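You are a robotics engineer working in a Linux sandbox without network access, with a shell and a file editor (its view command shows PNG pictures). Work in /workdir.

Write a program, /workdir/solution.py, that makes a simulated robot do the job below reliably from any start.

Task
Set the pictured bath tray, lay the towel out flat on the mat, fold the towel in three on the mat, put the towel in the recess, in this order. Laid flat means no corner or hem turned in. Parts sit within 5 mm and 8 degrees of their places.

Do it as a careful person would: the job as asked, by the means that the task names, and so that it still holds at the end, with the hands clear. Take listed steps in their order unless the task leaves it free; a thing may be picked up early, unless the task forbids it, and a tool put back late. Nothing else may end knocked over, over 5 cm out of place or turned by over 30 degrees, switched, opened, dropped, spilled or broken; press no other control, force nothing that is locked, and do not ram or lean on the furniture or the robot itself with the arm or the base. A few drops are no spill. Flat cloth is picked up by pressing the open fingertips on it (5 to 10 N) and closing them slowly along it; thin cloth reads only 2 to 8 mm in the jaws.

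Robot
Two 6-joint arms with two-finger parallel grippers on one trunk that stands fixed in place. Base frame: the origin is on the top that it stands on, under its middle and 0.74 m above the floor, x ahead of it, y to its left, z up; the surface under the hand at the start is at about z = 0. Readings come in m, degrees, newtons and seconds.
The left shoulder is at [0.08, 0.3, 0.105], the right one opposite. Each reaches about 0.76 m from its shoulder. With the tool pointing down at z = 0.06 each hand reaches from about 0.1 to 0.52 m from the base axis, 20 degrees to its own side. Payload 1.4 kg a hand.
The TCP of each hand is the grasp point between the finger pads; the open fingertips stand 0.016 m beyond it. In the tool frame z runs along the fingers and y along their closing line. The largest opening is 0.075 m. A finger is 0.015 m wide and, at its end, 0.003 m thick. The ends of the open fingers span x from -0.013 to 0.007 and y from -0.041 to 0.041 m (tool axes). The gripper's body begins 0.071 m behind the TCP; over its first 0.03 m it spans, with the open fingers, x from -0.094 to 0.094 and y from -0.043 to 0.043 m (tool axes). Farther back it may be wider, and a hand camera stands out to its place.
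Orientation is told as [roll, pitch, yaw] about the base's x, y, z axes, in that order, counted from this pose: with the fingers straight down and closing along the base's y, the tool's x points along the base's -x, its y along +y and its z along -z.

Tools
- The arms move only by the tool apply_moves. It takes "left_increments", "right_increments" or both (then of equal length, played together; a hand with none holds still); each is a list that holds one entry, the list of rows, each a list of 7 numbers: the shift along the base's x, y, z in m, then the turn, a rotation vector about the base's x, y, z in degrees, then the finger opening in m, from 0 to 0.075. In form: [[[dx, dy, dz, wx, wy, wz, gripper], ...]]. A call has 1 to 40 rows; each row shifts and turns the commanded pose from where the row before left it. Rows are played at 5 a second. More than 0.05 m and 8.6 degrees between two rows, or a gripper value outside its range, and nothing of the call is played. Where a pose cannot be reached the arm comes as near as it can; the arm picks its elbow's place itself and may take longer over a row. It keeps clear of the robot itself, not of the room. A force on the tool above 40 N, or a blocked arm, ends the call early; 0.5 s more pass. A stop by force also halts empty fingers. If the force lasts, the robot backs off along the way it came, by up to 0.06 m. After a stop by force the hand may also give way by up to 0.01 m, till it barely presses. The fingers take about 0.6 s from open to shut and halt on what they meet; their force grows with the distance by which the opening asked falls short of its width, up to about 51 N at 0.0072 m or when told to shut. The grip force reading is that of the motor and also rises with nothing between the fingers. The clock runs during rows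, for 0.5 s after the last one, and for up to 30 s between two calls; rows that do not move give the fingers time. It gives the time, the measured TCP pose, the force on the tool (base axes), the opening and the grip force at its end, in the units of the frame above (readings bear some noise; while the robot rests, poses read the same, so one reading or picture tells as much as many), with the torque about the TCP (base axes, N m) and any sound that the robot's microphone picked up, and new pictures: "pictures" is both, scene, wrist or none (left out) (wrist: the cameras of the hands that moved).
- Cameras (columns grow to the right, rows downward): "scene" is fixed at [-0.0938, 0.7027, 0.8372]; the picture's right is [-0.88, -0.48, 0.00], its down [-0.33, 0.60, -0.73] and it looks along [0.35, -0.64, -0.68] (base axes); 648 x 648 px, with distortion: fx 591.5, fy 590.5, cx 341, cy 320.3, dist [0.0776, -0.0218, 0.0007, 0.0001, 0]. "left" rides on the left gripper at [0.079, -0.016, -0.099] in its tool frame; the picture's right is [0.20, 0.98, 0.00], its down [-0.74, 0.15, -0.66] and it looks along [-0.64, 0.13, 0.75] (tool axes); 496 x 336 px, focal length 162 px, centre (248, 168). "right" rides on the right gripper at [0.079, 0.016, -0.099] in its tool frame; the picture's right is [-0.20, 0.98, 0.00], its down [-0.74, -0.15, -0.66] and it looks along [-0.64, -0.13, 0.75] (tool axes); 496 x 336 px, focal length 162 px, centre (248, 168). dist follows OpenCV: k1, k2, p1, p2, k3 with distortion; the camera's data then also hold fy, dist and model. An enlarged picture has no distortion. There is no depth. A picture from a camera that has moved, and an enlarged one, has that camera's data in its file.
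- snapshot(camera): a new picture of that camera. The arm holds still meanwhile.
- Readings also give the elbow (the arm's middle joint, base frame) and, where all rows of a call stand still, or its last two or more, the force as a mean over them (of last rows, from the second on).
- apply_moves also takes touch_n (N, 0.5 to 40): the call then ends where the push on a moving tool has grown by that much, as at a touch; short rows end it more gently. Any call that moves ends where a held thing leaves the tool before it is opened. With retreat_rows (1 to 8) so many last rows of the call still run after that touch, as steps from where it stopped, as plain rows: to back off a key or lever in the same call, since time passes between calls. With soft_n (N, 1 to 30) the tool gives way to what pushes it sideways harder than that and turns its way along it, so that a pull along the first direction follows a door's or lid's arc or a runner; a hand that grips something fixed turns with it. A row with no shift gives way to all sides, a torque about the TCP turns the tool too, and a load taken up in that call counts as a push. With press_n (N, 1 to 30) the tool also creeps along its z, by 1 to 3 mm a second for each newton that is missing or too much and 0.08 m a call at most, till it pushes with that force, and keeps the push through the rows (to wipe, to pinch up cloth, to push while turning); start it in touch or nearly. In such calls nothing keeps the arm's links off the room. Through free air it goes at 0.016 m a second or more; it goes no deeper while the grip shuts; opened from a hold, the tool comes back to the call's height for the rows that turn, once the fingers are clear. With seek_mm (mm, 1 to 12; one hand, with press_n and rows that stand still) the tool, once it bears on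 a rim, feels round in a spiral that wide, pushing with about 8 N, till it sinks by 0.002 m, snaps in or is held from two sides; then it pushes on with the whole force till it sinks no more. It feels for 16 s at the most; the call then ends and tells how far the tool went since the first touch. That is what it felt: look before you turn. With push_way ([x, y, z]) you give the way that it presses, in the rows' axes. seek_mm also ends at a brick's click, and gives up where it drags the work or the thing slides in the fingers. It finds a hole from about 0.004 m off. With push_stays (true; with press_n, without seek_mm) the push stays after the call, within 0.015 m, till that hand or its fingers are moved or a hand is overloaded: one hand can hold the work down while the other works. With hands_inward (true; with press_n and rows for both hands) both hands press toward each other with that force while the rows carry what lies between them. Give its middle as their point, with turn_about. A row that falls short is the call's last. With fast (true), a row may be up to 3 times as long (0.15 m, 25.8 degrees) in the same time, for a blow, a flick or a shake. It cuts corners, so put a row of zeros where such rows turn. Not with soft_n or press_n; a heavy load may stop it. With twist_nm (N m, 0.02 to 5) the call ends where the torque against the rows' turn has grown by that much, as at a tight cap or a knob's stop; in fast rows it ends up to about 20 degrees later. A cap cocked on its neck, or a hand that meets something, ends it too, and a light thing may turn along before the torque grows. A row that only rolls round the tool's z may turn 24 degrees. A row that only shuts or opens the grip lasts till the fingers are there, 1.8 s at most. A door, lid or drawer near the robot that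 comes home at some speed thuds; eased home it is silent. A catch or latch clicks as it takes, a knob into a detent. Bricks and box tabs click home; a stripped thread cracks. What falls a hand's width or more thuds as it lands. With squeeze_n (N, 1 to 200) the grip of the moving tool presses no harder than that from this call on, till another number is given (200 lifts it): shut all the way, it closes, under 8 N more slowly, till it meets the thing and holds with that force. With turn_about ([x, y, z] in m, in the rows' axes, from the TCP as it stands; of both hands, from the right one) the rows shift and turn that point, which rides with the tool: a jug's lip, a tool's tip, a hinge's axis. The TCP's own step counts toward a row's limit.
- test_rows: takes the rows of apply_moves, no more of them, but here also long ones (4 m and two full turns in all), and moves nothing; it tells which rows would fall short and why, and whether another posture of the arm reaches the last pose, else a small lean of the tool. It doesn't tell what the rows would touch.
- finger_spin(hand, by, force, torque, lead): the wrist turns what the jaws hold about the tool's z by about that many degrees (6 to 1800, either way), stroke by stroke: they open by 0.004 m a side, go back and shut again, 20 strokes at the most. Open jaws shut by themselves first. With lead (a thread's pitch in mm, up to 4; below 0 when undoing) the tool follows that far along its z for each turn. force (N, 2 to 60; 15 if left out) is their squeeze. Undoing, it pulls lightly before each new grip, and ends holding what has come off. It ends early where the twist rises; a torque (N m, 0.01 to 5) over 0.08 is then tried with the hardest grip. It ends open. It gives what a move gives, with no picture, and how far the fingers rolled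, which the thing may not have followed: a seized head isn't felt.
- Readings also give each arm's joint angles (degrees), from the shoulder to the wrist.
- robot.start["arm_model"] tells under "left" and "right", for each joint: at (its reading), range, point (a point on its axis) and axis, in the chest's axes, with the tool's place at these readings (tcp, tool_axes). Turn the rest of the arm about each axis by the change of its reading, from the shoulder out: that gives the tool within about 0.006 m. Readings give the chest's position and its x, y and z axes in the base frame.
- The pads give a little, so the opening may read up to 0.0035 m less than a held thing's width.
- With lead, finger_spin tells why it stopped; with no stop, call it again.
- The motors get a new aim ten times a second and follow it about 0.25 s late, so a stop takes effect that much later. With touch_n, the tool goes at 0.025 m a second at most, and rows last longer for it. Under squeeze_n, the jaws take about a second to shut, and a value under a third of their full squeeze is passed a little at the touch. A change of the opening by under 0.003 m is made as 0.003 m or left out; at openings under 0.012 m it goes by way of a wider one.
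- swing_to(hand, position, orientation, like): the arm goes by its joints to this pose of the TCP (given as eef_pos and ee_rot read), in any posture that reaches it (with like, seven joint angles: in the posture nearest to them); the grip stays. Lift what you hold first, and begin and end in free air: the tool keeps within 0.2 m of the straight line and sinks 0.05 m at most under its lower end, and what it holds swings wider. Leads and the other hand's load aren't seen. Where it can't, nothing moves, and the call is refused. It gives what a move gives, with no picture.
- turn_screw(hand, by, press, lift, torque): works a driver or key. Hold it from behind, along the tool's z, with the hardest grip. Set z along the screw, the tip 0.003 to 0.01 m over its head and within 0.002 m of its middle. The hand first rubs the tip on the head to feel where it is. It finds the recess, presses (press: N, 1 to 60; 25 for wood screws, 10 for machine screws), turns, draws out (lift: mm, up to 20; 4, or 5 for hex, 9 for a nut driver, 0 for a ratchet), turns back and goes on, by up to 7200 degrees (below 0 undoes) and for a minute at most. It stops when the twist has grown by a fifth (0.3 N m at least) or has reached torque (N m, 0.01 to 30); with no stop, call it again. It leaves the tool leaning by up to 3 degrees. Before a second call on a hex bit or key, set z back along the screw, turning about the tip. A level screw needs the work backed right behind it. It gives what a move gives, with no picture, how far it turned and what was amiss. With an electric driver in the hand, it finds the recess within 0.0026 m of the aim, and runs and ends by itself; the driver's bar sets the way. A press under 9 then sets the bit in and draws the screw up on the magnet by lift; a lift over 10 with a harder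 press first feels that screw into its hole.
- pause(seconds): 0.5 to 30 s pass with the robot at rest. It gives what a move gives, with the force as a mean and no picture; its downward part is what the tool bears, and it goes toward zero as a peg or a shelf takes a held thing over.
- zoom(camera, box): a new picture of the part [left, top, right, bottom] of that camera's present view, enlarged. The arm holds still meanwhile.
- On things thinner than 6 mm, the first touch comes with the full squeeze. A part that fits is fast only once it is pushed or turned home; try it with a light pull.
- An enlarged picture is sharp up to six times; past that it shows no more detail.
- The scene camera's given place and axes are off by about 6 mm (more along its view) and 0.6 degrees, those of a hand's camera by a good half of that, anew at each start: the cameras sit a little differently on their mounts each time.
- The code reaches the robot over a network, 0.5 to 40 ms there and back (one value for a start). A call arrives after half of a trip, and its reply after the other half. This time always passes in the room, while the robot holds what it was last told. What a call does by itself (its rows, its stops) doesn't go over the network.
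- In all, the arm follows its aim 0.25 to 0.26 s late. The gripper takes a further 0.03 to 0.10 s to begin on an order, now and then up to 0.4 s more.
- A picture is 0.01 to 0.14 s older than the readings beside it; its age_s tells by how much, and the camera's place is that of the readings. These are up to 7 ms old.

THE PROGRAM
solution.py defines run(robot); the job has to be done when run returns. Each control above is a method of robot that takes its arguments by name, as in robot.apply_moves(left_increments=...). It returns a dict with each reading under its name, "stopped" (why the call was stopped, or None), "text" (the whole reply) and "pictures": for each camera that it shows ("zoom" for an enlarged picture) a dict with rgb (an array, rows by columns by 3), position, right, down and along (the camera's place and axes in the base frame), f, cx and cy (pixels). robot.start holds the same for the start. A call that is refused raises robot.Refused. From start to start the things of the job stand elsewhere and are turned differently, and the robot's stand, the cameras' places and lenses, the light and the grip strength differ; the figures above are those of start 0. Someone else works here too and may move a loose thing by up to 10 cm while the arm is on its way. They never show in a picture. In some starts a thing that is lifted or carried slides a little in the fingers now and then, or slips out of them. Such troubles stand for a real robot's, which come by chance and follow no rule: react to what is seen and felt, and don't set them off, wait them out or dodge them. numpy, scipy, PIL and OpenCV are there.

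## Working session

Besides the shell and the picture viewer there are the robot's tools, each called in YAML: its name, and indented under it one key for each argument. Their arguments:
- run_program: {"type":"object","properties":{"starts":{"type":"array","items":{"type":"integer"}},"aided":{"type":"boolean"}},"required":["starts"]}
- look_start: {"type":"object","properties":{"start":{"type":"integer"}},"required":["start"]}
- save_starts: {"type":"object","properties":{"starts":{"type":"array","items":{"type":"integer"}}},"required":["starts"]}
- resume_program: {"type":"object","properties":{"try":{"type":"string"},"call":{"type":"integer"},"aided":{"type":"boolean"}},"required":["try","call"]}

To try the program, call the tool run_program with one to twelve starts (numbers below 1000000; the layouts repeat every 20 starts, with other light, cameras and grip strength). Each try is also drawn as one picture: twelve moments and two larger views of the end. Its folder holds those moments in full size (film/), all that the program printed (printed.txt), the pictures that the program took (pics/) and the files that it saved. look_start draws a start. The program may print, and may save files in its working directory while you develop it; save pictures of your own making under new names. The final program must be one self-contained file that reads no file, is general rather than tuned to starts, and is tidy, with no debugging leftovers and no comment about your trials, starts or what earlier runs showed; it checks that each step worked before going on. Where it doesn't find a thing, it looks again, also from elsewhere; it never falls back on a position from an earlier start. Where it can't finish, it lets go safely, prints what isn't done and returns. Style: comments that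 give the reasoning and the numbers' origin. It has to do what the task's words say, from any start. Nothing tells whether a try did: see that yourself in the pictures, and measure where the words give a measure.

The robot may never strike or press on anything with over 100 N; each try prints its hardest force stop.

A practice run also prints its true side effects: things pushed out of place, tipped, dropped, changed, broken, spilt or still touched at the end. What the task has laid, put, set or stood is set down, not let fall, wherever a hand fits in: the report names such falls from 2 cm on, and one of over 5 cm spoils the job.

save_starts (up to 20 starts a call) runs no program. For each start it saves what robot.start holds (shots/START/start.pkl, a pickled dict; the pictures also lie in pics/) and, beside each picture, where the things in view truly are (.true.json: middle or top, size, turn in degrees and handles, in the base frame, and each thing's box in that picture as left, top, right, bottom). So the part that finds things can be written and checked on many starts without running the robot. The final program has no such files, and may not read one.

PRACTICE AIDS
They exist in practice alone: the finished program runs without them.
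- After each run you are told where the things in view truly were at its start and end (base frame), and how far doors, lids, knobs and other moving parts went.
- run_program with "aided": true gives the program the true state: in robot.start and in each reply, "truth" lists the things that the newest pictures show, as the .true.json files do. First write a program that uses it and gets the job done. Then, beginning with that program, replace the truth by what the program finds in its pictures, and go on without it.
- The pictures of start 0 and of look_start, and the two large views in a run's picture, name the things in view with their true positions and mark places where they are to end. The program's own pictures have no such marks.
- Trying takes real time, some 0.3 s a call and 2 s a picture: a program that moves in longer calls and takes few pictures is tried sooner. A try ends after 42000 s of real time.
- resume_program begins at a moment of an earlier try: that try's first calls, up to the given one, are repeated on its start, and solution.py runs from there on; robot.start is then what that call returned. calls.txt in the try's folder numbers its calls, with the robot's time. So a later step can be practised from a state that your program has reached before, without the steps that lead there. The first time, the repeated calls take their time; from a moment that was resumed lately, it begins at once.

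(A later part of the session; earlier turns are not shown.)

```bash
cd /workdir; cat src/d_things.py src/g_main.py
```

```text
# ---------------------------------------------------------------- the tray's parts

def ring(half_x, half_y, corner, z, count=24):
    """Points round a rectangle with rounded corners, which is a circle where they meet."""
    turn = (np.arange(count) + 0.5) * 2 * math.pi / count
    ways = np.column_stack([np.cos(turn), np.sin(turn), 0 * turn])
    return np.sign(ways) * [half_x - corner, half_y - corner, 0] + corner * ways + z * UP


def along_outline(points, step):
    """Points at equal steps round a closed outline, and for each the index of its segment."""
    closed = np.vstack([points, points[:1]])
    lengths = np.r_[0, np.cumsum(np.linalg.norm(np.diff(closed, axis=0), axis=1))]
    places = np.arange(step / 2, lengths[-1], step)
    return (np.column_stack([np.interp(places, lengths, axis) for axis in closed.T]),
            np.searchsorted(lengths, places) - 1)


class Thing:
    """A part of the tray: a stack of prisms, with its frame in the middle of its foot.

    Each piece is (half length, half width, corner radius, top bevel, bottom, top) in mm and its
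    material. `mark` numbers the piece whose colour tells it best from everything else."""

    def __init__(self, name, pieces, mark=0, foot_bevel=0.0):
        self.name, self.frame = name, None
        self.sizes = np.array([piece[:-1] for piece in pieces]) / 1000
        self.materials = [piece[-1] for piece in pieces]
        self.half, self.height = self.sizes[0, :2], self.sizes[-1, -1]
        self.round = self.sizes[0, 0] == self.sizes[0, 2]
        self.levels = self.sizes[:, 4:].mean(axis=1)
        self.mark, self.mark_material = self.levels[mark] * UP, self.materials[mark]
        self.hulls = [np.vstack([ring(x - inset, y - inset, corner - inset, z) for inset, z in
                                 ((under, low), (0, low + 1.5 * under), (0, high - 1.5 * bevel), (bevel, high))])
                      for x, y, corner, bevel, low, high in self.sizes for under in [foot_bevel / 1000 * (low == 0)]]
        self.skin = np.vstack([along_outline(ring(*self.sizes[0, :3], z), 0.012)[0]
                               for z in np.linspace(0, self.height, 2 + int(self.height / 0.025))])

    @property
    def middle(self):
        return apply(self.frame, self.height / 2 * UP)

    @property
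    def face(self):
        """The tilt of the side that it lies on: none, a quarter turn or a half."""
        return 90 * DEG * round(math.acos(np.clip(self.frame[2, 2], -1, 1)) / (90 * DEG))

    def corners(self, frame=None):
        return apply(self.frame if frame is None else frame, np.vstack(self.hulls))

    def distance(self, points):
        local = apply(inverse(self.frame), points)
        x, y, corner = self.sizes[0, :3]
        return solid_distance(np.stack([solid_distance(abs(local[..., :2]) - [x - corner, y - corner]) - corner,
                                        abs(local[..., 2] - self.height / 2) - self.height / 2], axis=-1))

    def pieces_in(self, view, frame):
        """For each piece, from the farthest to the nearest: its number and its outline in 3D and in pixels."""
        pieces = []
        for k in np.argsort(-abs(self.levels - apply(inverse(frame), view.eye)[2])):
            pixels = view.project(apply(frame, self.hulls[k])).astype(np.float32)
            order = cv2.convexHull(pixels, returnPoints=False)[:, 0]
            pieces.append((k, self.hulls[k][order], pixels[order]))
        return pieces

    def match(self, frame, views):
        """How well the pictures show it at this pose (1 at best, about 0 for nothing), and how
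        many of them show the place. Its pieces must have their colours, and a halo must not."""
        score = weights = shown = 0.0
        middle = apply(frame, self.height / 2 * UP)
        for view in views:
            if view.depth(middle) < 0.02 + self.height / 2:
                continue
            pieces = self.pieces_in(view, frame)
            halo = int(np.clip(0.008 * view.focal[0] / view.depth(middle), 3, 12))
            pixels = np.vstack([outline for _, _, outline in pieces])
            low = np.clip(pixels.min(axis=0) - halo - 1, 0, view.size).astype(int)
            high = np.clip(pixels.max(axis=0) + halo + 2, 0, view.size).astype(int)
            if (high - low).min() < 2:
                continue
            window = np.s_[low[1]:high[1], low[0]:high[0]]
            drawn, clear = np.zeros((high - low)[::-1], np.uint8), view.hidden[window] < 0.1
            for k, _, outline in pieces:
                cv2.fillConvexPoly(drawn, np.round((outline - low - 0.5) * 4).astype(np.int32), int(k) + 1, shift=2)
            share = np.sum((drawn > 0) & clear) / max(cv2.contourArea(cv2.convexHull(pixels)), 1)
            shown += min(share, 1)
            for likeness in set(self.materials):
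                own = np.array([False] + [material is likeness for material in self.materials])[drawn]
                around = cv2.dilate(own.astype(np.uint8), np.ones((3, 3)), iterations=halo) * (drawn == 0) * clear
                colours, area = view.looks(likeness)[window], np.sum(own & clear)
                weight = min(share, 1) * area / (area + 25)
                inside = colours[own & clear].sum() / max(area, 1)
                if likeness is like_pale:  # the table is pale too, so this can only speak against it
                    score += 0.6 * weight * min(inside - 0.7, 0)
                else:
                    score += weight * (inside - 0.7 * np.sum(colours * around) / max(around.sum(), 1))
                    weights += weight
        return score / max(weights, 0.5), shown

    def edges(self, view, frame_of, x):
        """The visible outlines of its pieces, as `fit_edges` wants them."""
        frame = frame_of(x)
        pieces = self.pieces_in(view, frame)
        scale = view.focal[0] / view.depth(apply(frame, self.height / 2 * UP))
        points, normals, kinds = [], [], []
        for i, (k, outline, pixels) in enumerate(pieces):
            samples, segments = along_outline(outline, max(2.5 / scale, 0.002))
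            ways = (np.roll(pixels, -1, axis=0) - pixels)[segments]
            free = [all(cv2.pointPolygonTest(nearer, tuple(map(float, pixel)), True) < -1.5
                        for _, _, nearer in pieces[i + 1:]) for pixel in view.project(apply(frame, samples))]
            points.append(samples[free])
            normals.append((ways[:, ::-1] * [1, -1] / (np.linalg.norm(ways, axis=1, keepdims=True) + 1e-9))[free])
            kinds += [material_ends(self.materials[k])] * sum(free)
        points = np.vstack(points)
        return (view, lambda x: view.project(apply(frame_of(x), points)), np.vstack(normals), np.array(kinds),
                view.focal[0] / np.maximum(view.depth(apply(frame, points)), 0.03))

    def fit(self, frame, views, sigma, axes=None):
        """Its pose fitted to its outlines, and the share of them that was found.

        sigma: how far it may be shifted along and turned about each of `axes` (else the base's)."""
        axes = np.eye(3) if axes is None else axes
        middle = frame @ pose(self.height / 2 * UP)

        def frame_of(x):
            return nudged(middle, np.r_[axes @ x[:3], axes @ x[3:]]) @ pose(-self.height / 2 * UP)

        views = [view for view in views if view.depth(self.corners(frame)).min() > 0.02]
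        x, _, seen, found = fit_edges(lambda x: [self.edges(view, frame_of, x) for view in views],
                                      np.diag(np.square(sigma)))
        return frame_of(x), found / max(seen, 15)

    def confirm(self, frame, views):
        """Its pose refitted as it rests on something level, and a score that nears 2 when colours
        and outlines both agree. The other things and the backgrounds stay under 1."""
        frame, share = self.fit(frame, views, [0.004, 0.004, 0.0007, 0.003, 0.003, 7 * DEG])
        match, shown = self.match(frame, views)
        # A likeness that is half hidden, or in one picture of several only, counts for less.
        return frame, (match + share) * min(1.0, 0.4 + shown / len(views))

    def search(self, views, spots, fallen=False):
        """Its best pose, upright or on its side, with its mark over one of these spots; and the score."""
        if fallen:
            turns = [rot(yaw * DEG * UP) @ rot([90 * DEG, 0, 0]) for yaw in range(0, 360, 20)]
        else:
            turns = [rot(yaw * DEG * UP) for yaw in ([0] if self.round else range(0, 180, 20))]
        marks = spots + (self.half[1] if fallen else self.mark[2]) * UP
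        votes, voters = 0.0, 0.3
        for view in views:
            pixels = view.project(marks[:, None] + 0.007 * BALL[::3])
            shown = view.shows(pixels) & (view.depth(marks) > 0.02)[:, None]
            votes = votes + (shown * view.sample(pixels, view.looks(self.mark_material))).mean(axis=1)
            voters = voters + shown.mean(axis=1)
        votes, found = votes / voters, []
        while len(found) < 20 and (votes.max() > 0.25 or not found):
            mark = marks[votes.argmax()]
            votes = np.where(np.linalg.norm(marks - mark, axis=1) < 0.028, -1, votes)
            found.append(self.climb([pose(mark - turn @ self.mark, turn) for turn in turns], views, 0.008))
        found = [self.climb([frame], views, 0.003)[0] for frame, _ in sorted(found, key=lambda entry: -entry[1])[:4]]
        return max((self.confirm(frame, views) for frame in found), key=lambda entry: entry[1])

    def search_leaning(self, views):
        """Its best pose near the last known one, tipped any way about its foot; and the score."""
        foot = self.frame[:3, 3]
        frames = [pose(foot + [0, 0, z], rot(tilt * DEG * level(way * DEG))) @ pose(-foot) @ self.frame
                  for tilt in range(10, 60, 10) for way in range(0, 360, 30) for z in (-0.01, 0, 0.01)]
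        frames = sorted(frames, key=lambda frame: -self.match(frame, views)[0])[:4]
        frames = [self.fit(self.climb([frame], views, 0.004)[0], views, [0.004] * 3 + [5 * DEG] * 3)[0] for frame in frames]
        return max((self.confirm(frame, views) for frame in frames), key=lambda entry: entry[1])

    def climb(self, frames, views, step, axes=None):
        """From the best of these poses, shift it along the first two axes (else the base's) and
        turn it about the third for as long as the match gets better."""
        first, second, third = (np.eye(3) if axes is None else axes).T
        best = (frames[0], -math.inf)
        for _ in range(7):
            better = max(((frame, self.match(frame, views)[0]) for frame in frames), key=lambda entry: entry[1])
            if better[1] <= best[1]:
                break
            best, mark = better, apply(better[0], self.mark)
            frames = [shifted(best[0], step * way) for way in (first, -first, second, -second)]
            if not self.round or abs(best[0][:3, 2] @ third) < 0.5:
                frames += [pose(mark, rot(side * 25 * step * third)) @ pose(-mark) @ best[0] for side in (-1, 1)]
        return best

    # -- in enlarged pictures

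    def refind(self, view):
        """Its pose and score where it rests, close to the last known place."""
        return self.confirm(self.climb([self.frame], [view], 0.003)[0], [view])

    def refind_held(self, expected, view, hand):
        """Its pose in the fingers, and the share of its outline that was found.

        Between flat pads it can only slide along them and turn about the closing line."""
        view.hidden[:] = 0  # the fingers' masks would hide its sides, which tell the most
        axes, pivot = hand[:3, :3][:, [0, 2, 1]], hand[:3, 3]
        frame, share = self.fit(expected, [view], [0.0015, 0.0015, 0.002, DEG, DEG, 1.5 * DEG], axes)
        if share > 0.62:
            return frame, share
        along, across = expected[:3, 2], np.cross(expected[:3, 2], axes[:, 2])
        frames = [pose(pivot, rot(turn * DEG * axes[:, 2])) @ pose(z * along + x * across - pivot) @ expected
                  for turn in range(-48, 49, 6) for z in np.arange(-0.016, 0.009, 0.004) for x in (-0.005, 0, 0.005)]
        frames = sorted(frames, key=lambda frame: -self.match(frame, [view])[0])[:7]
        fits = [self.fit(frame, [view], [0.002] * 3 + [DEG, DEG, 3 * DEG], axes) for frame in frames]
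        slid = max(fits, key=lambda fit: fit[1] + 0.5 * self.match(fit[0], [view])[0])
        return slid if slid[1] > share + 0.13 else (frame, share)

    def refind_set(self, goal, views):
        """Its pose and score after it was let go at the goal; lying askew must fit clearly better."""
        fits = [self.fit(goal, views, [0.0015, 0.0015, 0.002, 1.5 * DEG, 1.5 * DEG, 3 * DEG]),
                self.fit(self.frame, views, [0.003, 0.003, 0.004, 5 * DEG, 5 * DEG, 5 * DEG])]
        frame, share = fits[fits[1][1] > fits[0][1] + 0.13]
        return frame, share + self.match(frame, views)[0]


class Drab(Thing):
    """A part whose colour is too like that of shadows and fingers: close up, its creases are traced.

    Each crease is a level ring (half length, half width, corner radius, height in mm), the normal
    (outward, upward) of the face that has to be in sight for it to show, and a weight."""

    def __init__(self, name, pieces, creases):
        super().__init__(name, pieces)
        rows = []
        for sizes, (out, up), weight in creases:
            points = along_outline(ring(*np.divide(sizes, 1000), 48), 0.004)[0]
            tangents = np.array([unit(way) for way in np.roll(points, -1, axis=0) - np.roll(points, 1, axis=0)])
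            rows.append(np.column_stack([points - self.height / 2 * UP, tangents,
                                         out * np.cross(tangents, UP) + up * UP, np.full(len(points), weight)]))
        self.creases = np.vstack(rows)

    def trace(self, frame, views, sigma, axes=None):
        """As `fit`, but a global search within three sigma, since the creases lie close side by side."""
        axes, middle = np.eye(3) if axes is None else axes, frame @ pose(self.height / 2 * UP)
        points, tangents, normals = (self.creases[:, k:k + 3] @ frame[:3, :3].T for k in (0, 3, 6))
        maps, expected = [view.creases() for view in views], []
        for view in views:
            u, v = outward(view, points + middle[:3, 3], tangents).T
            expected.append(np.column_stack([u * u - v * v, 2 * u * v]) * self.creases[:, 9:])

        def steps_of(x):
            return (x.T * sigma) @ np.kron(np.eye(2), axes.T)

        def cost(x):
            steps = steps_of(x)
            turns = Rotation.from_rotvec(steps[:, 3:]).as_matrix().transpose(0, 2, 1)
            placed = points @ turns + (middle[:3, 3] + steps[:, :3])[:, None]
            evidence = [np.sum(view.sample(view.project(placed), creases) * ways, axis=2)
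                        * (np.sum((normals @ turns) * (view.eye - placed), axis=2) > 0)
                        for view, creases, ways in zip(views, maps, expected)]
            return 0.002 * np.sum(x * x, axis=0) - np.mean(evidence, axis=(0, 2))

        best = differential_evolution(cost, [(-3, 3)] * 6, strategy="randtobest1bin", maxiter=40, recombination=0.9,
                                      init=np.random.default_rng(0).normal(size=(240, 6)), seed=0, tol=0,
                                      polish=False, vectorized=True, updating="deferred")
        # Creases that all show give about 0.22.
        return nudged(middle, steps_of(best.x)) @ pose(-self.height / 2 * UP), -best.fun / 0.22

    def refind(self, view):
        sigma, flip = [0.004, 0.004, 0.001, 0.003, 0.003, 5 * DEG], pose(self.height * UP, np.diag([1.0, -1.0, -1.0]))
        top_shows = apply(inverse(self.frame), view.eye)[2] > self.height / 2
        start = self.frame if top_shows or not self.round else self.frame @ flip
        frame, share = max((self.trace(frame, [view], sigma) for frame in (start, self.climb([start], [view], 0.003)[0])),
                           key=lambda fit: fit[1])
        if self.round:  # the lid's open side shows two rims for the top's one, which makes 1.8 times the score
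            flipped, more = self.trace(frame @ flip, [view], sigma)
            frame = flipped if more > 1.35 * share else frame
        return frame, 2 * share

    def refind_held(self, expected, view, hand):
        swing = 12 if self.round else 6  # a round side turns more easily between flat pads
        return self.trace(expected, [view], np.r_[0.003, 0.003, 0.0015, np.radians([1.5, 1.5, swing])],
                          hand[:3, :3][:, [0, 2, 1]])

    def refind_set(self, goal, views):
        tilt = 10 if self.round else 4  # how far the lid may hang on the tub, or the dish on the pocket's rim
        frame, share = self.trace(goal, views, np.r_[0.003, 0.003, 0.002, np.radians([tilt, tilt, 3])])
        return frame, 2 * share


def bottle(name, body, mark):
    # The white bottle's label shows only by its orange rims, whose inner edges lie 1 mm inside it.
    low, high = (19.7, 41.5) if body is like_pale else (18.7, 43)
    return Thing(name, [(15, 15, 15, 0, 0, low, body), (15, 15, 15, 0, low, high, like_pale),
                        (15, 15, 15, 3, high, 71, body), (12, 12, 12, 1.4, 71, 88, like_black)], mark)


def tray_parts():
    """The parts in the order of the card. Sizes and colours were taken from enlarged pictures."""
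    return [bottle("mouthwash", like_teal, 2), bottle("lotion", like_pale, 3), bottle("bath oil", like_purple, 2),
            Thing("tub", [(20, 20, 20, 0, 0, 24.5, like_card), (20, 20, 20, 0, 24.5, 54.5, like_pale),
                          (20, 20, 20, 0, 54.5, 65.5, like_card), (18.3, 18.3, 18.3, 0, 65.5, 74, like_card),
                          (16, 16, 16, 0, 74, 76, like_pale)], 2),
            Drab("lid", [(20.5, 20.5, 20.5, 0.5, 0, 18, like_green)],
                 [((19.9, 19.9, 19.9, 17.6), (0, 1), 1.95), ((20, 20, 20, 0), (1, 0), 0.6),
                  ((20, 20, 20, 0), (0, -1), 1.95), ((18, 18, 18, 0), (0, -1), 1.95)]),
            Drab("dish", [(36, 25, 7.5, 0.5, 0, 18, like_slate)],
                 [((35.7, 24.7, 7.3, 17.4), (0, 1), 1), ((31.5, 21.45, 2, 18), (0, 1), 1),
                  ((29.8, 19.75, 0.5, 16), (-1, 1), 1), ((29.8, 19.75, 0.5, 11.3), (-1, -0.15), 1),
                  ((36, 25, 7.5, 0), (1, 0), 0.3)]),
            Thing("soap", [(27.5, 17.5, 4.5, 2.4, 0, 21, like_soap)], foot_bevel=2.4)]


# ---------------------------------------------------------------- the job

def attempt(step, *arguments, tries=1):
    """Run a step, again if it fails, and tell whether it was done. A useless picture can also break a fit."""
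    for _ in range(tries):
        try:
            step(*arguments)
            return True
        except (Trouble, ValueError, cv2.error) as trouble:
            print(f"Trouble: {trouble}.")
            note('FAILED', traceback.format_exc() if not isinstance(trouble, Trouble) else trouble)
    return False


def calibrate_over(rig, arm, frame, x_range, y_range):
    """Calibrate an arm over a patch of tray or mat, with the other one out of the way."""
    rig.travel(rig.other(arm), np.radians(REST[rig.other(arm).name]))
    calibrate(rig, arm, apply(frame, table_grid(x_range, y_range, 0.09).reshape(-1, 3)))


def set_tray(setter):
    """Put the parts in, in the card's order, till a look over the tray shows them all in place."""
    for _ in range(3):
        attempt(setter.review)
        missing = setter.missing()
        if not missing:
            return
        for thing in missing:
            if not attempt(setter.put, thing):
                setter.free_hand()


def run(robot):
    rig = Rig(robot)
    if not attempt(find_workplace, rig, tries=2):
        print("Not done: anything, as tray and mat were not found.")
        return
    setter, handler = TraySetter(rig), TowelHandler(rig)
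    attempt(calibrate_over, rig, setter.arm, rig.survey.tray, (-0.14, 0.15), (-0.09, 0.1), tries=2)
    set_tray(setter)
    note('TRAY DONE', setter.placed)
    attempt(calibrate_over, rig, rig.other(setter.arm), rig.survey.mat, (-0.18, 0.19), (-0.25, 0), tries=2)
    towel_done = attempt(handler.work)
    handler.let_go()
    note('TOWEL DONE', towel_done)
    attempt(rig.travel, rig.left, np.radians(REST["left"]))
    set_tray(setter)  # the hands have passed close by the parts since
    for arm in rig.arms:
        attempt(rig.travel, arm, np.radians(REST[arm.name]))
    undone = [f"the {thing.name} is not in its place" for thing in setter.missing()]
    undone += [] if towel_done else ["the towel does not lie folded in the recess"]
    print("Not done: " + "; ".join(undone) + "." if undone else "The tray is set and the folded towel lies in its recess.")
```

```bash
cd /workdir; sed -n 1,250p src/c_motion.py
```

```text
# ---------------------------------------------------------------- keeping clear

class Room:
    """What the arms must keep clear of."""

    def __init__(self, survey):
        self.survey = survey
        self.things = {}  # the tray's parts by name, as far as they have been found
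        self.strangers = np.zeros((0, 4))  # balls round whatever else stands about

    def clearance(self, balls, but=()):
        """The least gap between the balls and the room, leaving out the things named."""
        points, tray = balls[:, :3], self.survey.tray
        local = apply(inverse(tray), points)
        # The scene camera's post rises between the arms.
        gaps = [card_clearance(points, tray), WALL_X - local[:, 0],
                np.hypot(np.maximum(points[:, 0] - 0.05, 0), points[:, 1]) - 0.05]
        if "table" not in but:
            gaps.append(points[:, 2])
        if "tray" not in but:
            in_recess = (RECESS_HALF - abs(local[:, :2] - [0, RECESS_Y])).min(axis=1)
            gaps.append(np.maximum(solid_distance(abs(local) - np.r_[TRAY_HALF, TRAY_TOP]), in_recess))
        least = (np.min(gaps, axis=0) - balls[:, 3]).min()
        low = balls[points[:, 2] - balls[:, 3] < 0.14]
        if len(low):
            reach = low[:, :3].min(axis=0) - 0.11, low[:, :3].max(axis=0) + 0.11
            for name, thing in self.things.items():
                if name not in but and (thing.middle > reach[0]).all() and (thing.middle < reach[1]).all():
                    least = min(least, (thing.distance(low[:, :3]) - low[:, 3]).min())
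            strangers = self.strangers[((self.strangers[:, :3] > reach[0]) & (self.strangers[:, :3] < reach[1])).all(axis=1)]
            if len(strangers):
                least = min(least, ball_gaps(low, strangers).min())
        return float(least)

    def note_strangers(self, views, spots):
        """Put balls round whatever else stands on these spots: what looks colourful from every side.

        White caps and labels pass for table, so such a thing counts as tall as a bottle
        unless two pictures show bare table through the air above it."""
        tray = self.survey.tray
        known = [thing.corners() for thing in self.things.values()]
        known += [apply(tray, box_corners(*np.outer(TRAY_HALF, (-1, 1)), (0, TRAY_TOP))), apply(tray, CARD)]
        local = apply(inverse(tray), spots)
        free = (inside_rectangle(spots, self.survey.places[:3], TRAY_HALF) < -0.01) & (local[:, 1] < 0)
        spots = spots[free & (card_clearance(spots, tray) > 0.03)]
        points = spots + np.multiply.outer([0.01, 0.055], UP)[:, None]
        witnesses, plain = 0, 0
        for view in (view.without(known) for view in views):
            pixels = view.project(points)
            behind = apply(inverse(tray), view.on_plane(pixels, 0.0))
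            shown = view.shows(pixels) & (view.depth(points) > 0.03) & (behind[..., 0] < WALL_X - 0.02)
            colourful = cv2.dilate(view.looks(like_clutter) * (view.hidden < 0.1), np.ones((5, 5)))
            witnesses, plain = witnesses + shown, plain + (shown & (view.sample(pixels, colourful) < 0.3))
        # What was noted earlier stays only where these pictures don't show the place.
        seen = witnesses[0] >= 2
        stale = cdist(self.strangers[:, :2], spots[seen, :2]).min(axis=1, initial=1) < 0.005
        taken = seen & (plain[0] == 0)
        for thing in self.things.values():
            taken &= thing.distance(points[0]) > 0.012
            stale |= thing.distance(self.strangers[:, :3] * [1, 1, 0]) < 0.012
        self.strangers = self.strangers[~stale]
        for chosen, heights in ((taken, [0.008]), (taken & (plain[1] < 2), [0.03, 0.055, 0.078])):
            cells, counts = np.unique(np.round(spots[chosen, :2] / 0.012), axis=0, return_counts=True)
            balls = [[*(0.012 * cell), height, 0.013] for cell in cells[counts > 2] for height in heights]
            self.strangers = np.vstack([self.strangers, *balls])

    def follow_tray(self, before):
        """What stands on the tray goes with it."""
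        change = self.survey.tray @ inverse(before)
        for thing in self.things.values():
            if (abs(apply(inverse(before), thing.middle)[:2]) < TRAY_HALF).all():
                thing.frame = change @ thing.frame


# ---------------------------------------------------------------- moving and looking

def paced(curves, step=0.035, turn=5.5 * DEG):
    """Paths of equal length along curves {arm: share -> posture}, easing in and out.

    The default steps leave room under a row's limits (0.05 m, 8.6 degrees) for the joints' lag."""
    def posture(curve, share):
        q = curve(share)
        if q is None:
            raise Trouble("a pose on the way is out of reach")
        return q

    shares, costs = np.linspace(0, 1, 13), np.full(12, 1e-6)
    for arm, curve in curves.items():
        tools = [arm.chain(posture(curve, share))[0] for share in shares]
        costs = np.maximum(costs, [max(norm(b[:3, 3] - a[:3, 3]) / step, norm(rotvec(b[:3, :3] @ a[:3, :3].T)) / turn)
                                   for a, b in zip(tools, tools[1:])])
    count = math.ceil(costs.sum() + (1.5 if costs.sum() > 0.3 else 0))
    rows = np.arange(count) + 0.5
    speeds = np.minimum(1, np.minimum(rows / 1.2, (count - rows) / 1.8))
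    shares = np.interp(np.cumsum(speeds) / speeds.sum(), np.r_[0, np.cumsum(costs)] / costs.sum(), shares)
    return {arm: [posture(curve, share) for share in shares] for arm, curve in curves.items()}


def straight(arm, goal, start=None):
    """The curve that takes the hand along a straight line."""
    start = arm.hand() if start is None else start
    return lambda share: arm.solve(between(start, goal, share), margin=0.0)


def tips_at(place, axes):
    """The pose with the middle of the fingertips at this place."""
    return pose(place - TIP * axes[:, 2], axes)


def tips_of(tool):
    return apply(tool, [0, 0, TIP])


def bearing_edge(tilt):
    """The point of the fingertips (tool frame) that bears on a level top; a lean brings their edge down."""
    return np.array([0.006 * np.clip(tilt / (14 * DEG), -1, 1), 0, TIP])


def leaning(arm, tool, strict=False):
    """The posture for a pose, with the fingers leant about their tips as little as reach needs:
    outward when far or high, inward when close to the arm's foot.

    If no lean leaves the usual room, it gives the one that leaves most, or None when strict."""
    tips = tips_of(tool)

    @functools.cache
    def leant(angle):  # 1 degree of a joint counts as 2 mm
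        q = arm.solve(tips_at(tips, rot(angle * level(arm.bearing(tips) - 90 * DEG)) @ tool[:3, :3]), 0.0)
        return (-math.inf, q) if q is None else (min(arm.own_gap(q, PINCH), 0.115 * arm.leeway(q)), q)

    angles = np.radians(sorted(range(-48, 84, 6), key=abs))
    angle = next((angle for angle in angles if leant(angle)[0] > 0), None)
    if angle is None and strict:
        return None
    if angle is None:
        angle = max(angles, key=lambda angle: leant(angle)[0])
    for step in np.radians([3, 1.5, 0.75, 0.4, 0.2]) if angle else ():
        angle = max((angle - step, angle, angle + step), key=lambda angle: (min(leant(angle)[0], 0), -abs(angle)))
    return leant(angle)[1]


def through(arm, poses):
    """The curve on which the fingertips go straight from each pose to the next."""
    def posture(share):
        k = min(int(share * (len(poses) - 1)), len(poses) - 2)
        part, (a, b) = share * (len(poses) - 1) - k, poses[k:k + 2]
        return leaning(arm, tips_at(tips_of(a) + part * (tips_of(b) - tips_of(a)), between(a, b, part)[:3, :3]))
    return posture


def by_joints(start, goal):
    return lambda share: start + share * (goal - start)


def persistent(move):
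    """A move that is cut short is planned anew from where it ended, with the command then better known."""
    @functools.wraps(move)
    def repeated(*arguments, **options):
        for _ in range(2):
            with contextlib.suppress(CutShort):
                return move(*arguments, **options)
        return move(*arguments, **options)
    return repeated


class Rig:
    """Both arms with their cameras, and what is known of the room."""

    def __init__(self, robot):
        self.robot = robot
        self.arms = self.left, self.right = [Arm(name, robot.start) for name in ("left", "right")]
        self.survey = self.room = None
        self.casts = {arm: [] for arm in self.arms}
        self.lookouts = {arm: self.list_lookouts(arm) for arm in self.arms}

    def other(self, arm):
        return self.left if arm is self.right else self.right

    def call(self, control, **arguments):
        try:
            return getattr(self.robot, control)(**arguments)
        except self.robot.Refused as refusal:
            raise Trouble(f"the robot refused {control}: {refusal}") from refusal

    def move(self, paths, grips=None, rest=0, **options):
        """Run paths {arm: postures}, with openings {arm: one a row}, and then so many rows of rest."""
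        grips = {arm: list((grips or {}).get(arm, [arm.grip])) for arm in paths}
        count = max(len(rows) for rows in [*paths.values(), *grips.values()]) + rest
        commands = {arm: arm.aims(path) for arm, path in paths.items()}
        for arm in paths:
            commands[arm] += commands[arm][-1:] * (count + 1 - len(commands[arm]))
            grips[arm] += grips[arm][-1:] * (count - len(grips[arm]))
        row = 0
        while row < count:  # halve the rows that reversing joints have made too long
            steps = np.array([arm.rows(commands[arm][row:row + 2], [0])[0] for arm in paths])
            if max(np.linalg.norm(steps[:, :3], axis=1) / 0.049) < 1 > max(np.linalg.norm(steps[:, 3:6], axis=1) / 8.4):
                row += 1
                continue
            for arm in paths:
                commands[arm].insert(row + 1, (commands[arm][row] + commands[arm][row + 1]) / 2)
                grips[arm].insert(row, grips[arm][row])
            count += 1
        for first in range(0, count, 40):
            rows = {arm: arm.rows(commands[arm][first:first + 41], grips[arm][first:first + 40]) for arm in paths}
            before = {arm: arm.q for arm in paths}
            reply = self.call("apply_moves", **options,
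                              **{arm.name + "_increments": [np.array(rows[arm]).tolist()] for arm in paths})
            for arm in self.arms:
                arm.read(reply)
            # A pose that the robot cannot take ends the call without counting as a stop.
            short = any(float(way) > 0.003 for way in re.findall(r"short by ([\d.]+) m", reply["text"]))
            for arm in paths:
                arm.grip = rows[arm][-1][6]
                known = not (reply["stopped"] or short or "press_n" in options)
                arm.anchor(before[arm], commands[arm][first:first + 41] if known else None)
                if short and re.search(arm.name + r" hand out of reach[^\n]*would meet", reply["text"]):
                    arm.margin = min(arm.margin + 0.005, 0.015)
                if arm.q[2] < 18 * DEG:
                    self.unbend(arm)
            if reply["stopped"]:
                raise Trouble(f"a move was {reply['stopped']}")
            if short:
                note('CUT', re.findall(r"(\w+) hand out of reach[^\n]*?\((row[^\n]*?m) and", reply["text"]))
                raise CutShort("a move was cut short")

    def unbend(self, arm):
        """Rows are poses, and a nearly straight arm may answer them by bending its elbow the wrong way."""
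        q = leaning(arm, arm.hand())
        if q is not None:
            tool, like = arm.chain(q)[0], np.zeros(7)
            like[arm.used] = q / DEG
            angles = Rotation.from_matrix(tool[:3, :3] @ tool_axes(0).T).as_euler("xyz", degrees=True)
            arm.read(self.call("swing_to", hand=arm.name, position=tool[:3, 3].tolist(),
                               orientation=angles.tolist(), like=like.tolist()))
            arm.command = q
            note('UNBEND', arm.name, arm.q / DEG, q / DEG)

    def set_grip(self, widths, rest=0, **options):
        self.move({arm: [] for arm in widths}, {arm: [width] for arm, width in widths.items()}, rest, **options)

    @persistent
    def slide(self, goals, step=0.035, rest=0):
        """Take the hands {arm: pose} there along straight lines."""
        self.move(paced({arm: straight(arm, goal) for arm, goal in goals.items()}, step), rest=rest)

    def sweep(self, keys, step=0.03, grips=None):
        """Take the fingertips through poses {arm: [pose, ...]}, leaning the hands as reach needs."""
        lead = next(iter(keys))
        way = np.array([tips_of(tool) for tool in (lead.hand(), *keys[lead])])
```

```bash
cd /workdir; cat dev/lib.py; cat dev/e8.py dev/e9.py dev/e10.py dev/t89.py; cat dev/rec.py
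```

```text
import sys,glob,json,pickle,os,time
import numpy as np,cv2
for _f in sorted(glob.glob('/workdir/src/*.py')): exec(compile(open(_f).read(),_f,'exec'))
np.set_printoptions(precision=3,suppress=True,linewidth=170)
def start(i): return pickle.load(open(f'/workdir/shots/{i}/start.pkl','rb'))
def truth0(i):
    T={}
    for c in ['scene','left','right']:
        for t in json.load(open(f'/workdir/shots/{i}/pics/000_{c}.true.json'))['things']: T[t['name']]=t
    return T
def loadpic(path):
    c=json.load(open(path+'.json'));c['rgb']=cv2.imread(path+'.png')[...,::-1].copy();return c
def dots(view,pts,k=2,col=(255,0,0),im=None):
    if im is None: im=cv2.resize(view.rgb[...,::-1],None,fx=k,fy=k,interpolation=cv2.INTER_CUBIC)
    for u,v in np.clip(pts,-99,9999)*k: cv2.circle(im,(int(u),int(v)),1,col,-1)
    return im
def tile(ims,cols,out='/workdir/v/s.png'):
    h=max(i.shape[0] for i in ims);w=max(i.shape[1] for i in ims);rows=-(-len(ims)//cols);c=np.zeros((rows*h,cols*w,3),np.uint8)
    for k,i in enumerate(ims): c[k//cols*h:k//cols*h+i.shape[0],k%cols*w:k%cols*w+i.shape[1]]=i
    cv2.imwrite(out,c)
def label(im,t):
    im=np.ascontiguousarray(im);cv2.putText(im,t,(3,13),0,.45,(0,0,0),3);cv2.putText(im,t,(3,13),0,.45,(0,255,255),1);return im
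def load(run):
    d=pickle.load(open(f'/workdir/runs/{run}/log.pkl' if not run.endswith('pkl') else run,'rb'))
    return d['log'],d['extra']
def unpack(rep):
    rep=dict(rep);rep['pictures']={c:dict(p,rgb=cv2.imdecode(np.frombuffer(p['rgb'],np.uint8),1)[...,::-1].copy()) for c,p in rep['pictures'].items()};return rep
class Stub:
    def snapshot(s,camera): return s.rep
    def zoom(s,**k): return s.rep
def walk(run):
    """redo the calibration along a log; yields (index, arm, view, is_zoom, truth, rig)"""
    log,_=load(run);st=Stub();st.start=unpack(log[0][2]);rig=Rig(st);truth={};views=[];last={}
    for k,(name,kw,rep,wall) in enumerate(log):
        for t in rep.get('truth') or []: truth[t['name']]=dict(t,seen=k)
        if 'left_ee_rot' in rep:
            for a in rig.arms:a.read(rep)
        if name not in('snapshot','zoom'): continue
        st.rep=rep=unpack(rep)
        if kw['camera']=='scene':
            p=list(rep['pictures'].values())[0];views.append(View(p,camera_pose(p)));yield k,None,views[-1],name=='zoom',truth,rig;continue
        arm=getattr(rig,kw['camera'])
        if name=='zoom':
            v=rig.view(arm,rep['pictures']['zoom']).at(last[arm].frame);v.fitted=last[arm].fitted;yield k,arm,v,True,truth,rig;continue
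        v=last[arm]=rig.look(arm)
        if rig.survey is None:
            views.append(v)
            if arm is rig.right:
                tray=find_rectangle(views,like_wood,TRAY_HALF,TRAY_TOP);mat=find_rectangle(views,like_mat,np.full(2,MAT_HALF),0.0)
                rig.survey=Survey(rig.arms,tray,mat);rig.room=Room(rig.survey)
                for a,w in zip(rig.arms,views[-2:]):
                    w=w.at(a.camera());w.frame,w.fitted=rig.survey.locate(w,a,a.q);last[a]=w;yield k,a,w,False,truth,rig
        else: yield k,arm,v,False,truth,rig
def to_est(rig,truth):
    """transform from the true base frame to the survey's frame (through the tray)"""
    rec=truth['recess'];return rig.survey.tray@inverse(flat_pose(rec['top'][0],rec['top'][1],(rec['yaw']+90)*DEG)@pose([0,-RECESS_Y,0]))
def overlay(v,rig,k=1):
    P=np.vstack([apply(rig.survey.tray,np.vstack([TRAY_RIM,TRAY_HOLLOWS])[:,:3]),apply(rig.survey.mat,MAT_RIM[:,:3])]);P=P[v.depth(P)>.02][::2]
    im=cv2.resize(v.rgb[...,::-1],None,fx=k,fy=k,interpolation=cv2.INTER_CUBIC)
    for u,w in np.clip(v.project(P),-9,9999)*k:
        if 0<=int(w)<im.shape[0] and 0<=int(u)<im.shape[1]: im[int(w),int(u)]=(0,0,255)
    return im
def ortho(v,xr,yr,step=.002,z=0.0):
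    g=table_grid(xr,yr,step)[::-1,::-1]+z*UP;px=v.project(g);im=v.sample(px,v.rgb.astype(np.float32))*((px>0)&(px<v.size)).all(axis=-1)[...,None]
    return np.ascontiguousarray(im[...,::-1].astype(np.uint8)),lambda p:(int((g[0,0,1]-p[1])/step),int((g[0,0,0]-p[0])/step))
def runs(n): return sorted([os.path.basename(p) for p in glob.glob(f'/workdir/runs/{n}_*')],key=lambda s:int(s.split('start')[1]))
def cached():
    D=pickle.load(open('/workdir/dev/views.pkl','rb'))
    for run,L in D.items():
        for d in L:
            v=View.__new__(View);v.__dict__.update(d['view']);v.hidden=v.hidden.astype(np.float32);v.smooth=cv2.GaussianBlur(v.rgb.astype(np.float32),(0,0),.7);d['view']=v
        yield run,L
NAMES={'mouthwash':'mouthwash bottle','lotion':'lotion bottle','bath oil':'bath oil bottle','tub':'cotton bud tub','lid':'tub lid','dish':'soap dish','soap':'soap bar'}
def draw(im,v,th,f,col,k=1):
    if v.depth(th.corners(f)).min()<.02: return
    for h in th.hulls:
        px=np.clip(v.project(apply(f,h))*k-.5,-9999,9999);cv2.polylines(im,[cv2.convexHull(px.round().astype(np.int32))],True,col,1)
def helds():
    L=pickle.load(open('/workdir/dev/held.pkl','rb'))
    for d in L:
        v=View.__new__(View);v.__dict__.update(d['view']);v.hidden=v.hidden.astype(np.float32);v.smooth=cv2.GaussianBlur(v.rgb.astype(np.float32),(0,0),.7);d['view']=v
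    return L
def closes(names=None):
    L=[d for i in(0,1) for d in pickle.load(open(f'/workdir/dev/close{i}.pkl','rb')) if names is None or d['name'] in names]
    L.sort(key=lambda d:(int(d['run'].split('start')[1]),d['k']))
    return L
def cview(d):
    v=View.__new__(View);v.__dict__.update(d['view']);v.maps={};v.rgb=cv2.imdecode(np.frombuffer(v.rgb,np.uint8),1)
    v.hidden=np.unpackbits(v.hidden)[:v.rgb.shape[0]*v.rgb.shape[1]].reshape(v.rgb.shape[:2]).astype(np.float32);v.smooth=cv2.GaussianBlur(v.rgb.astype(np.float32),(0,0),.7);return v
def dishes(name='dish'):
    out=[]
    for d in closes(['dish','soap']):
        T=d['truth'];near=norm(np.subtract(T['soap']['centre'],T['dish']['centre'])[:2])<.025
        if near: d['name']='soap'
        if d['name']==name: out.append(d)
    return out
def true_frame(d,th):
    t=d['truth'][th.name];return d['E']@flat_pose(t['centre'][0],t['centre'][1],t['yaw']*DEG,t['centre'][2]-th.height/2)
def note(*a): pass
job=run
def run(robot):
    lay=layout(robot);robot=Rec(robot);note(lay)
    try: job(robot)
    except TimeUp: print('time up')
    except Exception: note(traceback.format_exc());print(traceback.format_exc()[-200:])
    print(round(CLOCK[0]))
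    save_log()
_lr=Rig.low_route
def low_route(s,arm,goal,load):
    t=time.process_time();w=_lr(s,arm,goal,load)
    if w is None: note('LOW none %.1fs'%(time.process_time()-t));return w
    z=np.array([apply(arm.hand(q),load)[:,2].min() for q in w])*1000;g=np.array([s.gap(arm,q,load=[load],near=('table',)) for q in w])*1000
    note('LOW %.1fs n %d mean %d max %d gap ends %d %d min %d'%(time.process_time()-t,len(w),z.mean(),z.max(),g[0],g[-1],g[1:-1].min()));return w
Rig.low_route=low_route
TowelHandler.work=lambda s:None
_rng=np.random.default_rng(int(time.time()*1000)%100000);_S=[None];_dropped=set();_cut=[False]
_init=TraySetter.__init__
def init(s,rig): _init(s,rig);_S[0]=s
TraySetter.__init__=init
_carry=Rig.carry;_move=Rig.move
def carry(s,arm,goal,load):
    nm=_S[0].held.name;_cut[0]=nm not in _dropped;_dropped.add(nm)
    try: return _carry(s,arm,goal,load)
    finally: _cut[0]=False
def move(s,paths,grips=None,rest=0,**o):
    if not _cut[0]: return _move(s,paths,grips,rest,**o)
    _cut[0]=False;S=_S[0];arm=S.arm;p=paths[arm];n=int(_rng.integers(4,max(5,min(len(p),39))+1))
    _move(s,{arm:p[:n]},{arm:[0.0]*(n-3)+[min(.075,S.width+.008)]*3},1)
    at=arm.hand(p[min(n-2,len(p)-1)])@S.grasp;S.width=S.width+.02 if S.width<.05 else S.width-.02
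    note('DROP',S.held.name,'%d/%d'%(n,len(p)),(at[:3,3]*1000).round());raise Trouble('forced')
Rig.carry=carry;Rig.move=move
_stock=TraySetter.take_stock
def take_stock(s,wanted):
    try: return _stock(s,wanted)
    finally: t=TRUTH.get(NAMES[wanted.name],{});note('LIES',wanted.name,t.get('centre'),t.get('tilt'),t.get('yaw'),'age',len(LOG)-t.get('seen',0))
TraySetter.take_stock=take_stock
def job(robot):
    rig=Rig(robot);find_workplace(rig);setter=TraySetter(rig)
    attempt(calibrate_over, rig, setter.arm, rig.survey.tray, (-0.14, 0.15), (-0.09, 0.1), tries=2)
    for thing in setter.missing():
        if not attempt(setter.put, thing): setter.free_hand()
    attempt(setter.review);note('TRAY DONE',setter.placed);print([t.name for t in setter.missing()])
CAP[0]=1100
import re,glob,sys,collections
for f in sorted(glob.glob(f'/workdir/runs/{sys.argv[1]}_*/notes.txt'),key=lambda s:int(re.search(r'start(\d+)',s)[1])):
    L=open(f).read().split('\n');out=[];last=None
    for l in L:
        b=l.split('] ',1)[-1];k=l[1:].split()[0] if l else ''
        if b.startswith('DROP'): m=re.match(r'DROP (\D+) (\S+) \[(.*)\]',b);out.append(f'\n  {m[1][:5]} z{float(m[3].split()[2]):.0f}:');last=None
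        elif b.startswith('LIES') and out:
            m=re.match(r'LIES (\D+) \[(.*)\] (\S+) (\S+)',b)
            if m:
                c=[round(float(x)*1000) for x in m[2].split(',')];s=f'@{c[0]},{c[1]},{c[2]}/t{m[3]}'
                if last is None or max(abs(a-b) for a,b in zip(c,last))>6: out.append(s)
                last=c
        elif b.startswith('pick plan') and out and 'face' in b:
            m=re.search(r'pick plan (\D+) \S+ tilt (\S+) \S+ (\w+) face (\d+) to (\d+)',b)
            if (m[3],m[4])!=('tray','0') and (m[3],m[4])!=('tub','0') and (m[3],m[4])!=('dish','0'): out.append(f'[{k}:{m[4]}>{m[3]}{m[5]} l{m[2]}]')
        elif b.startswith(('TROUBLE','FAILED')) and 'forced' not in b:
            t=re.sub(r'the (mouthwash|lotion|bath oil|tub|lid|dish|soap)|TROUBLE|\bis\b','',b);t={'out of reach':'OOR'}.get(t.strip(),' '.join(t.split())[:22])
            if out and out[-1].split('*')[0]==t: n=int((out[-1]+'*1').split('*')[1]);out[-1]=f'{t}*{n+1}'
            else: out.append(t)
    print(f.split('/')[-2],' '.join(out).replace('FAILED could not be pu','FAIL').replace('no longer where it was','moved?').replace('the fingers missed','miss').replace('cannot be brought to i','asheld').replace('does not go into its p','nogo').replace('not where it was set d','notset'))
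# ---------------- dev harness
import pickle,time,traceback
np.set_printoptions(precision=3,suppress=True,linewidth=170)
LOG=[];TRUTH={};NOTES=[];T0=time.time();CLOCK=[0.0]
class Rec:
    def __init__(s,r):
        s.r=r;s.start=r.start;s.Refused=r.Refused;s.n=0
        s.keep('start',{},r.start)
    def keep(s,name,kw,rep):
        for t in rep.get('truth') or []: TRUTH[t['name']]=dict(t,seen=len(LOG))
        CLOCK[0]=rep.get('time_s',CLOCK[0])
        d={k:v for k,v in rep.items() if k!='pictures'}
        d['pictures']={c:dict(p,rgb=cv2.imencode('.jpg',np.asarray(p['rgb'])[...,::-1],[cv2.IMWRITE_JPEG_QUALITY,96,cv2.IMWRITE_JPEG_SAMPLING_FACTOR,cv2.IMWRITE_JPEG_SAMPLING_FACTOR_444])[1].tobytes()) for c,p in (rep.get('pictures') or {}).items()}
        LOG.append((name,kw,d,time.time()-T0))
    def __getattr__(s,name):
        def call(**kw):
            if CLOCK[0]>CAP[0]: raise TimeUp()
            rep=getattr(s.r,name)(**kw);s.keep(name,kw,rep);return rep
        return call
def note(*a):
    line=f'[{len(LOG)-1} {CLOCK[0]:.0f}s] '+' '.join(str(x) for x in a);NOTES.append(line)
def save_log(extra=None):
    pickle.dump(dict(log=LOG,extra=extra),open('log.pkl','wb'));open('notes.txt','w').write('\n'.join(NOTES)+'\n')
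def layout(robot):
    p=np.r_[robot.start['left_eef_pos'],robot.start['right_eef_pos'],robot.start['pictures']['scene']['position']]
    return int(np.argmin(np.abs(np.array(KEYS)-p).sum(axis=1)))
NAMES={'mouthwash':'mouthwash bottle','lotion':'lotion bottle','bath oil':'bath oil bottle','tub':'cotton bud tub','lid':'tub lid','dish':'soap dish','soap':'soap bar'}
def to_survey(rig):
    rec=TRUTH['recess'];return rig.survey.tray@inverse(flat_pose(rec['top'][0],rec['top'][1],(rec['yaw']+90)*DEG)@pose([0,-RECESS_Y,0]))
def err(rig,thing,frame):
    t=TRUTH.get(NAMES[thing.name])
    if not t or 'recess' not in TRUTH: return '?'
    e=(apply(frame,thing.height/2*UP)-apply(to_survey(rig),t['centre']))*1000
    return f"err({e[0]:.0f},{e[1]:.0f},{e[2]:.0f}) tilt {math.acos(min(1,frame[2,2]))/DEG:.0f}/{t['tilt']}"+('' if thing.round else f" yaw {wrap(heading(frame[:3,0])-heading(to_survey(rig)[:3,0])-t['yaw']*DEG,math.pi)/DEG:.0f}")+(f" old{len(LOG)-1-t['seen']}" if len(LOG)-1-t['seen']>2 else '')
FOLD=dict(off=.008,less=.06,z=.022,top=.065,bias=(.003,-.007),low=(.012,.014),wipe=.02,tolerances=(.012,.014,.018))
CAP=[1300]
class TimeUp(BaseException): pass
_print=print
def print(*a):
    if not str(a[0]).startswith(('Trying','Trouble')): _print(*a)
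CARRY=dict(inset=.012,opening=.045,slope=12,z=.012)
def towel_truth(rig):
    t=TRUTH.get('towel')
    if not t or 'recess' not in TRUTH: return ''
    return f"| open {t['lies_open']} top {t['top_z']} "+' '.join('(%.0f,%.0f,%.0f)'%tuple(c*1000) for c in apply(to_survey(rig),t['own_corners']))
def state(rig,t):
    r=LOG[-1][2]
    note(t,*[f"{a.name[0]}: tip{(tips_of(a.hand())*1000).round()} F{r.get(a.name+'_ft_force')} w{a.width}" for a in rig.arms if a.grip<.07 and a.grip!=AJAR])
def peek(rig,tag):
    p=rig.robot.start['pictures']['scene'];v=View(p,camera_pose(p));c=sum(tips_of(a.hand()) for a in rig.arms)/2;c[2]/=2
    u=v.project(c);h=min(324,max(54,.24*p['f']/v.depth(c)));u=np.clip(u,h,648-h)
    rig.robot.zoom(camera='scene',box=[int(u[0]-h),int(u[1]-h),int(u[0]+h),int(u[1]+h)]);note('PEEK',tag)
    if tag in('folded','opened','lifted'):
        a=rig.right;rig.look_closer(a,View(rig.robot.start['pictures'][a.name],a.camera()),tips_of(a.hand())+.06*BALL)
```

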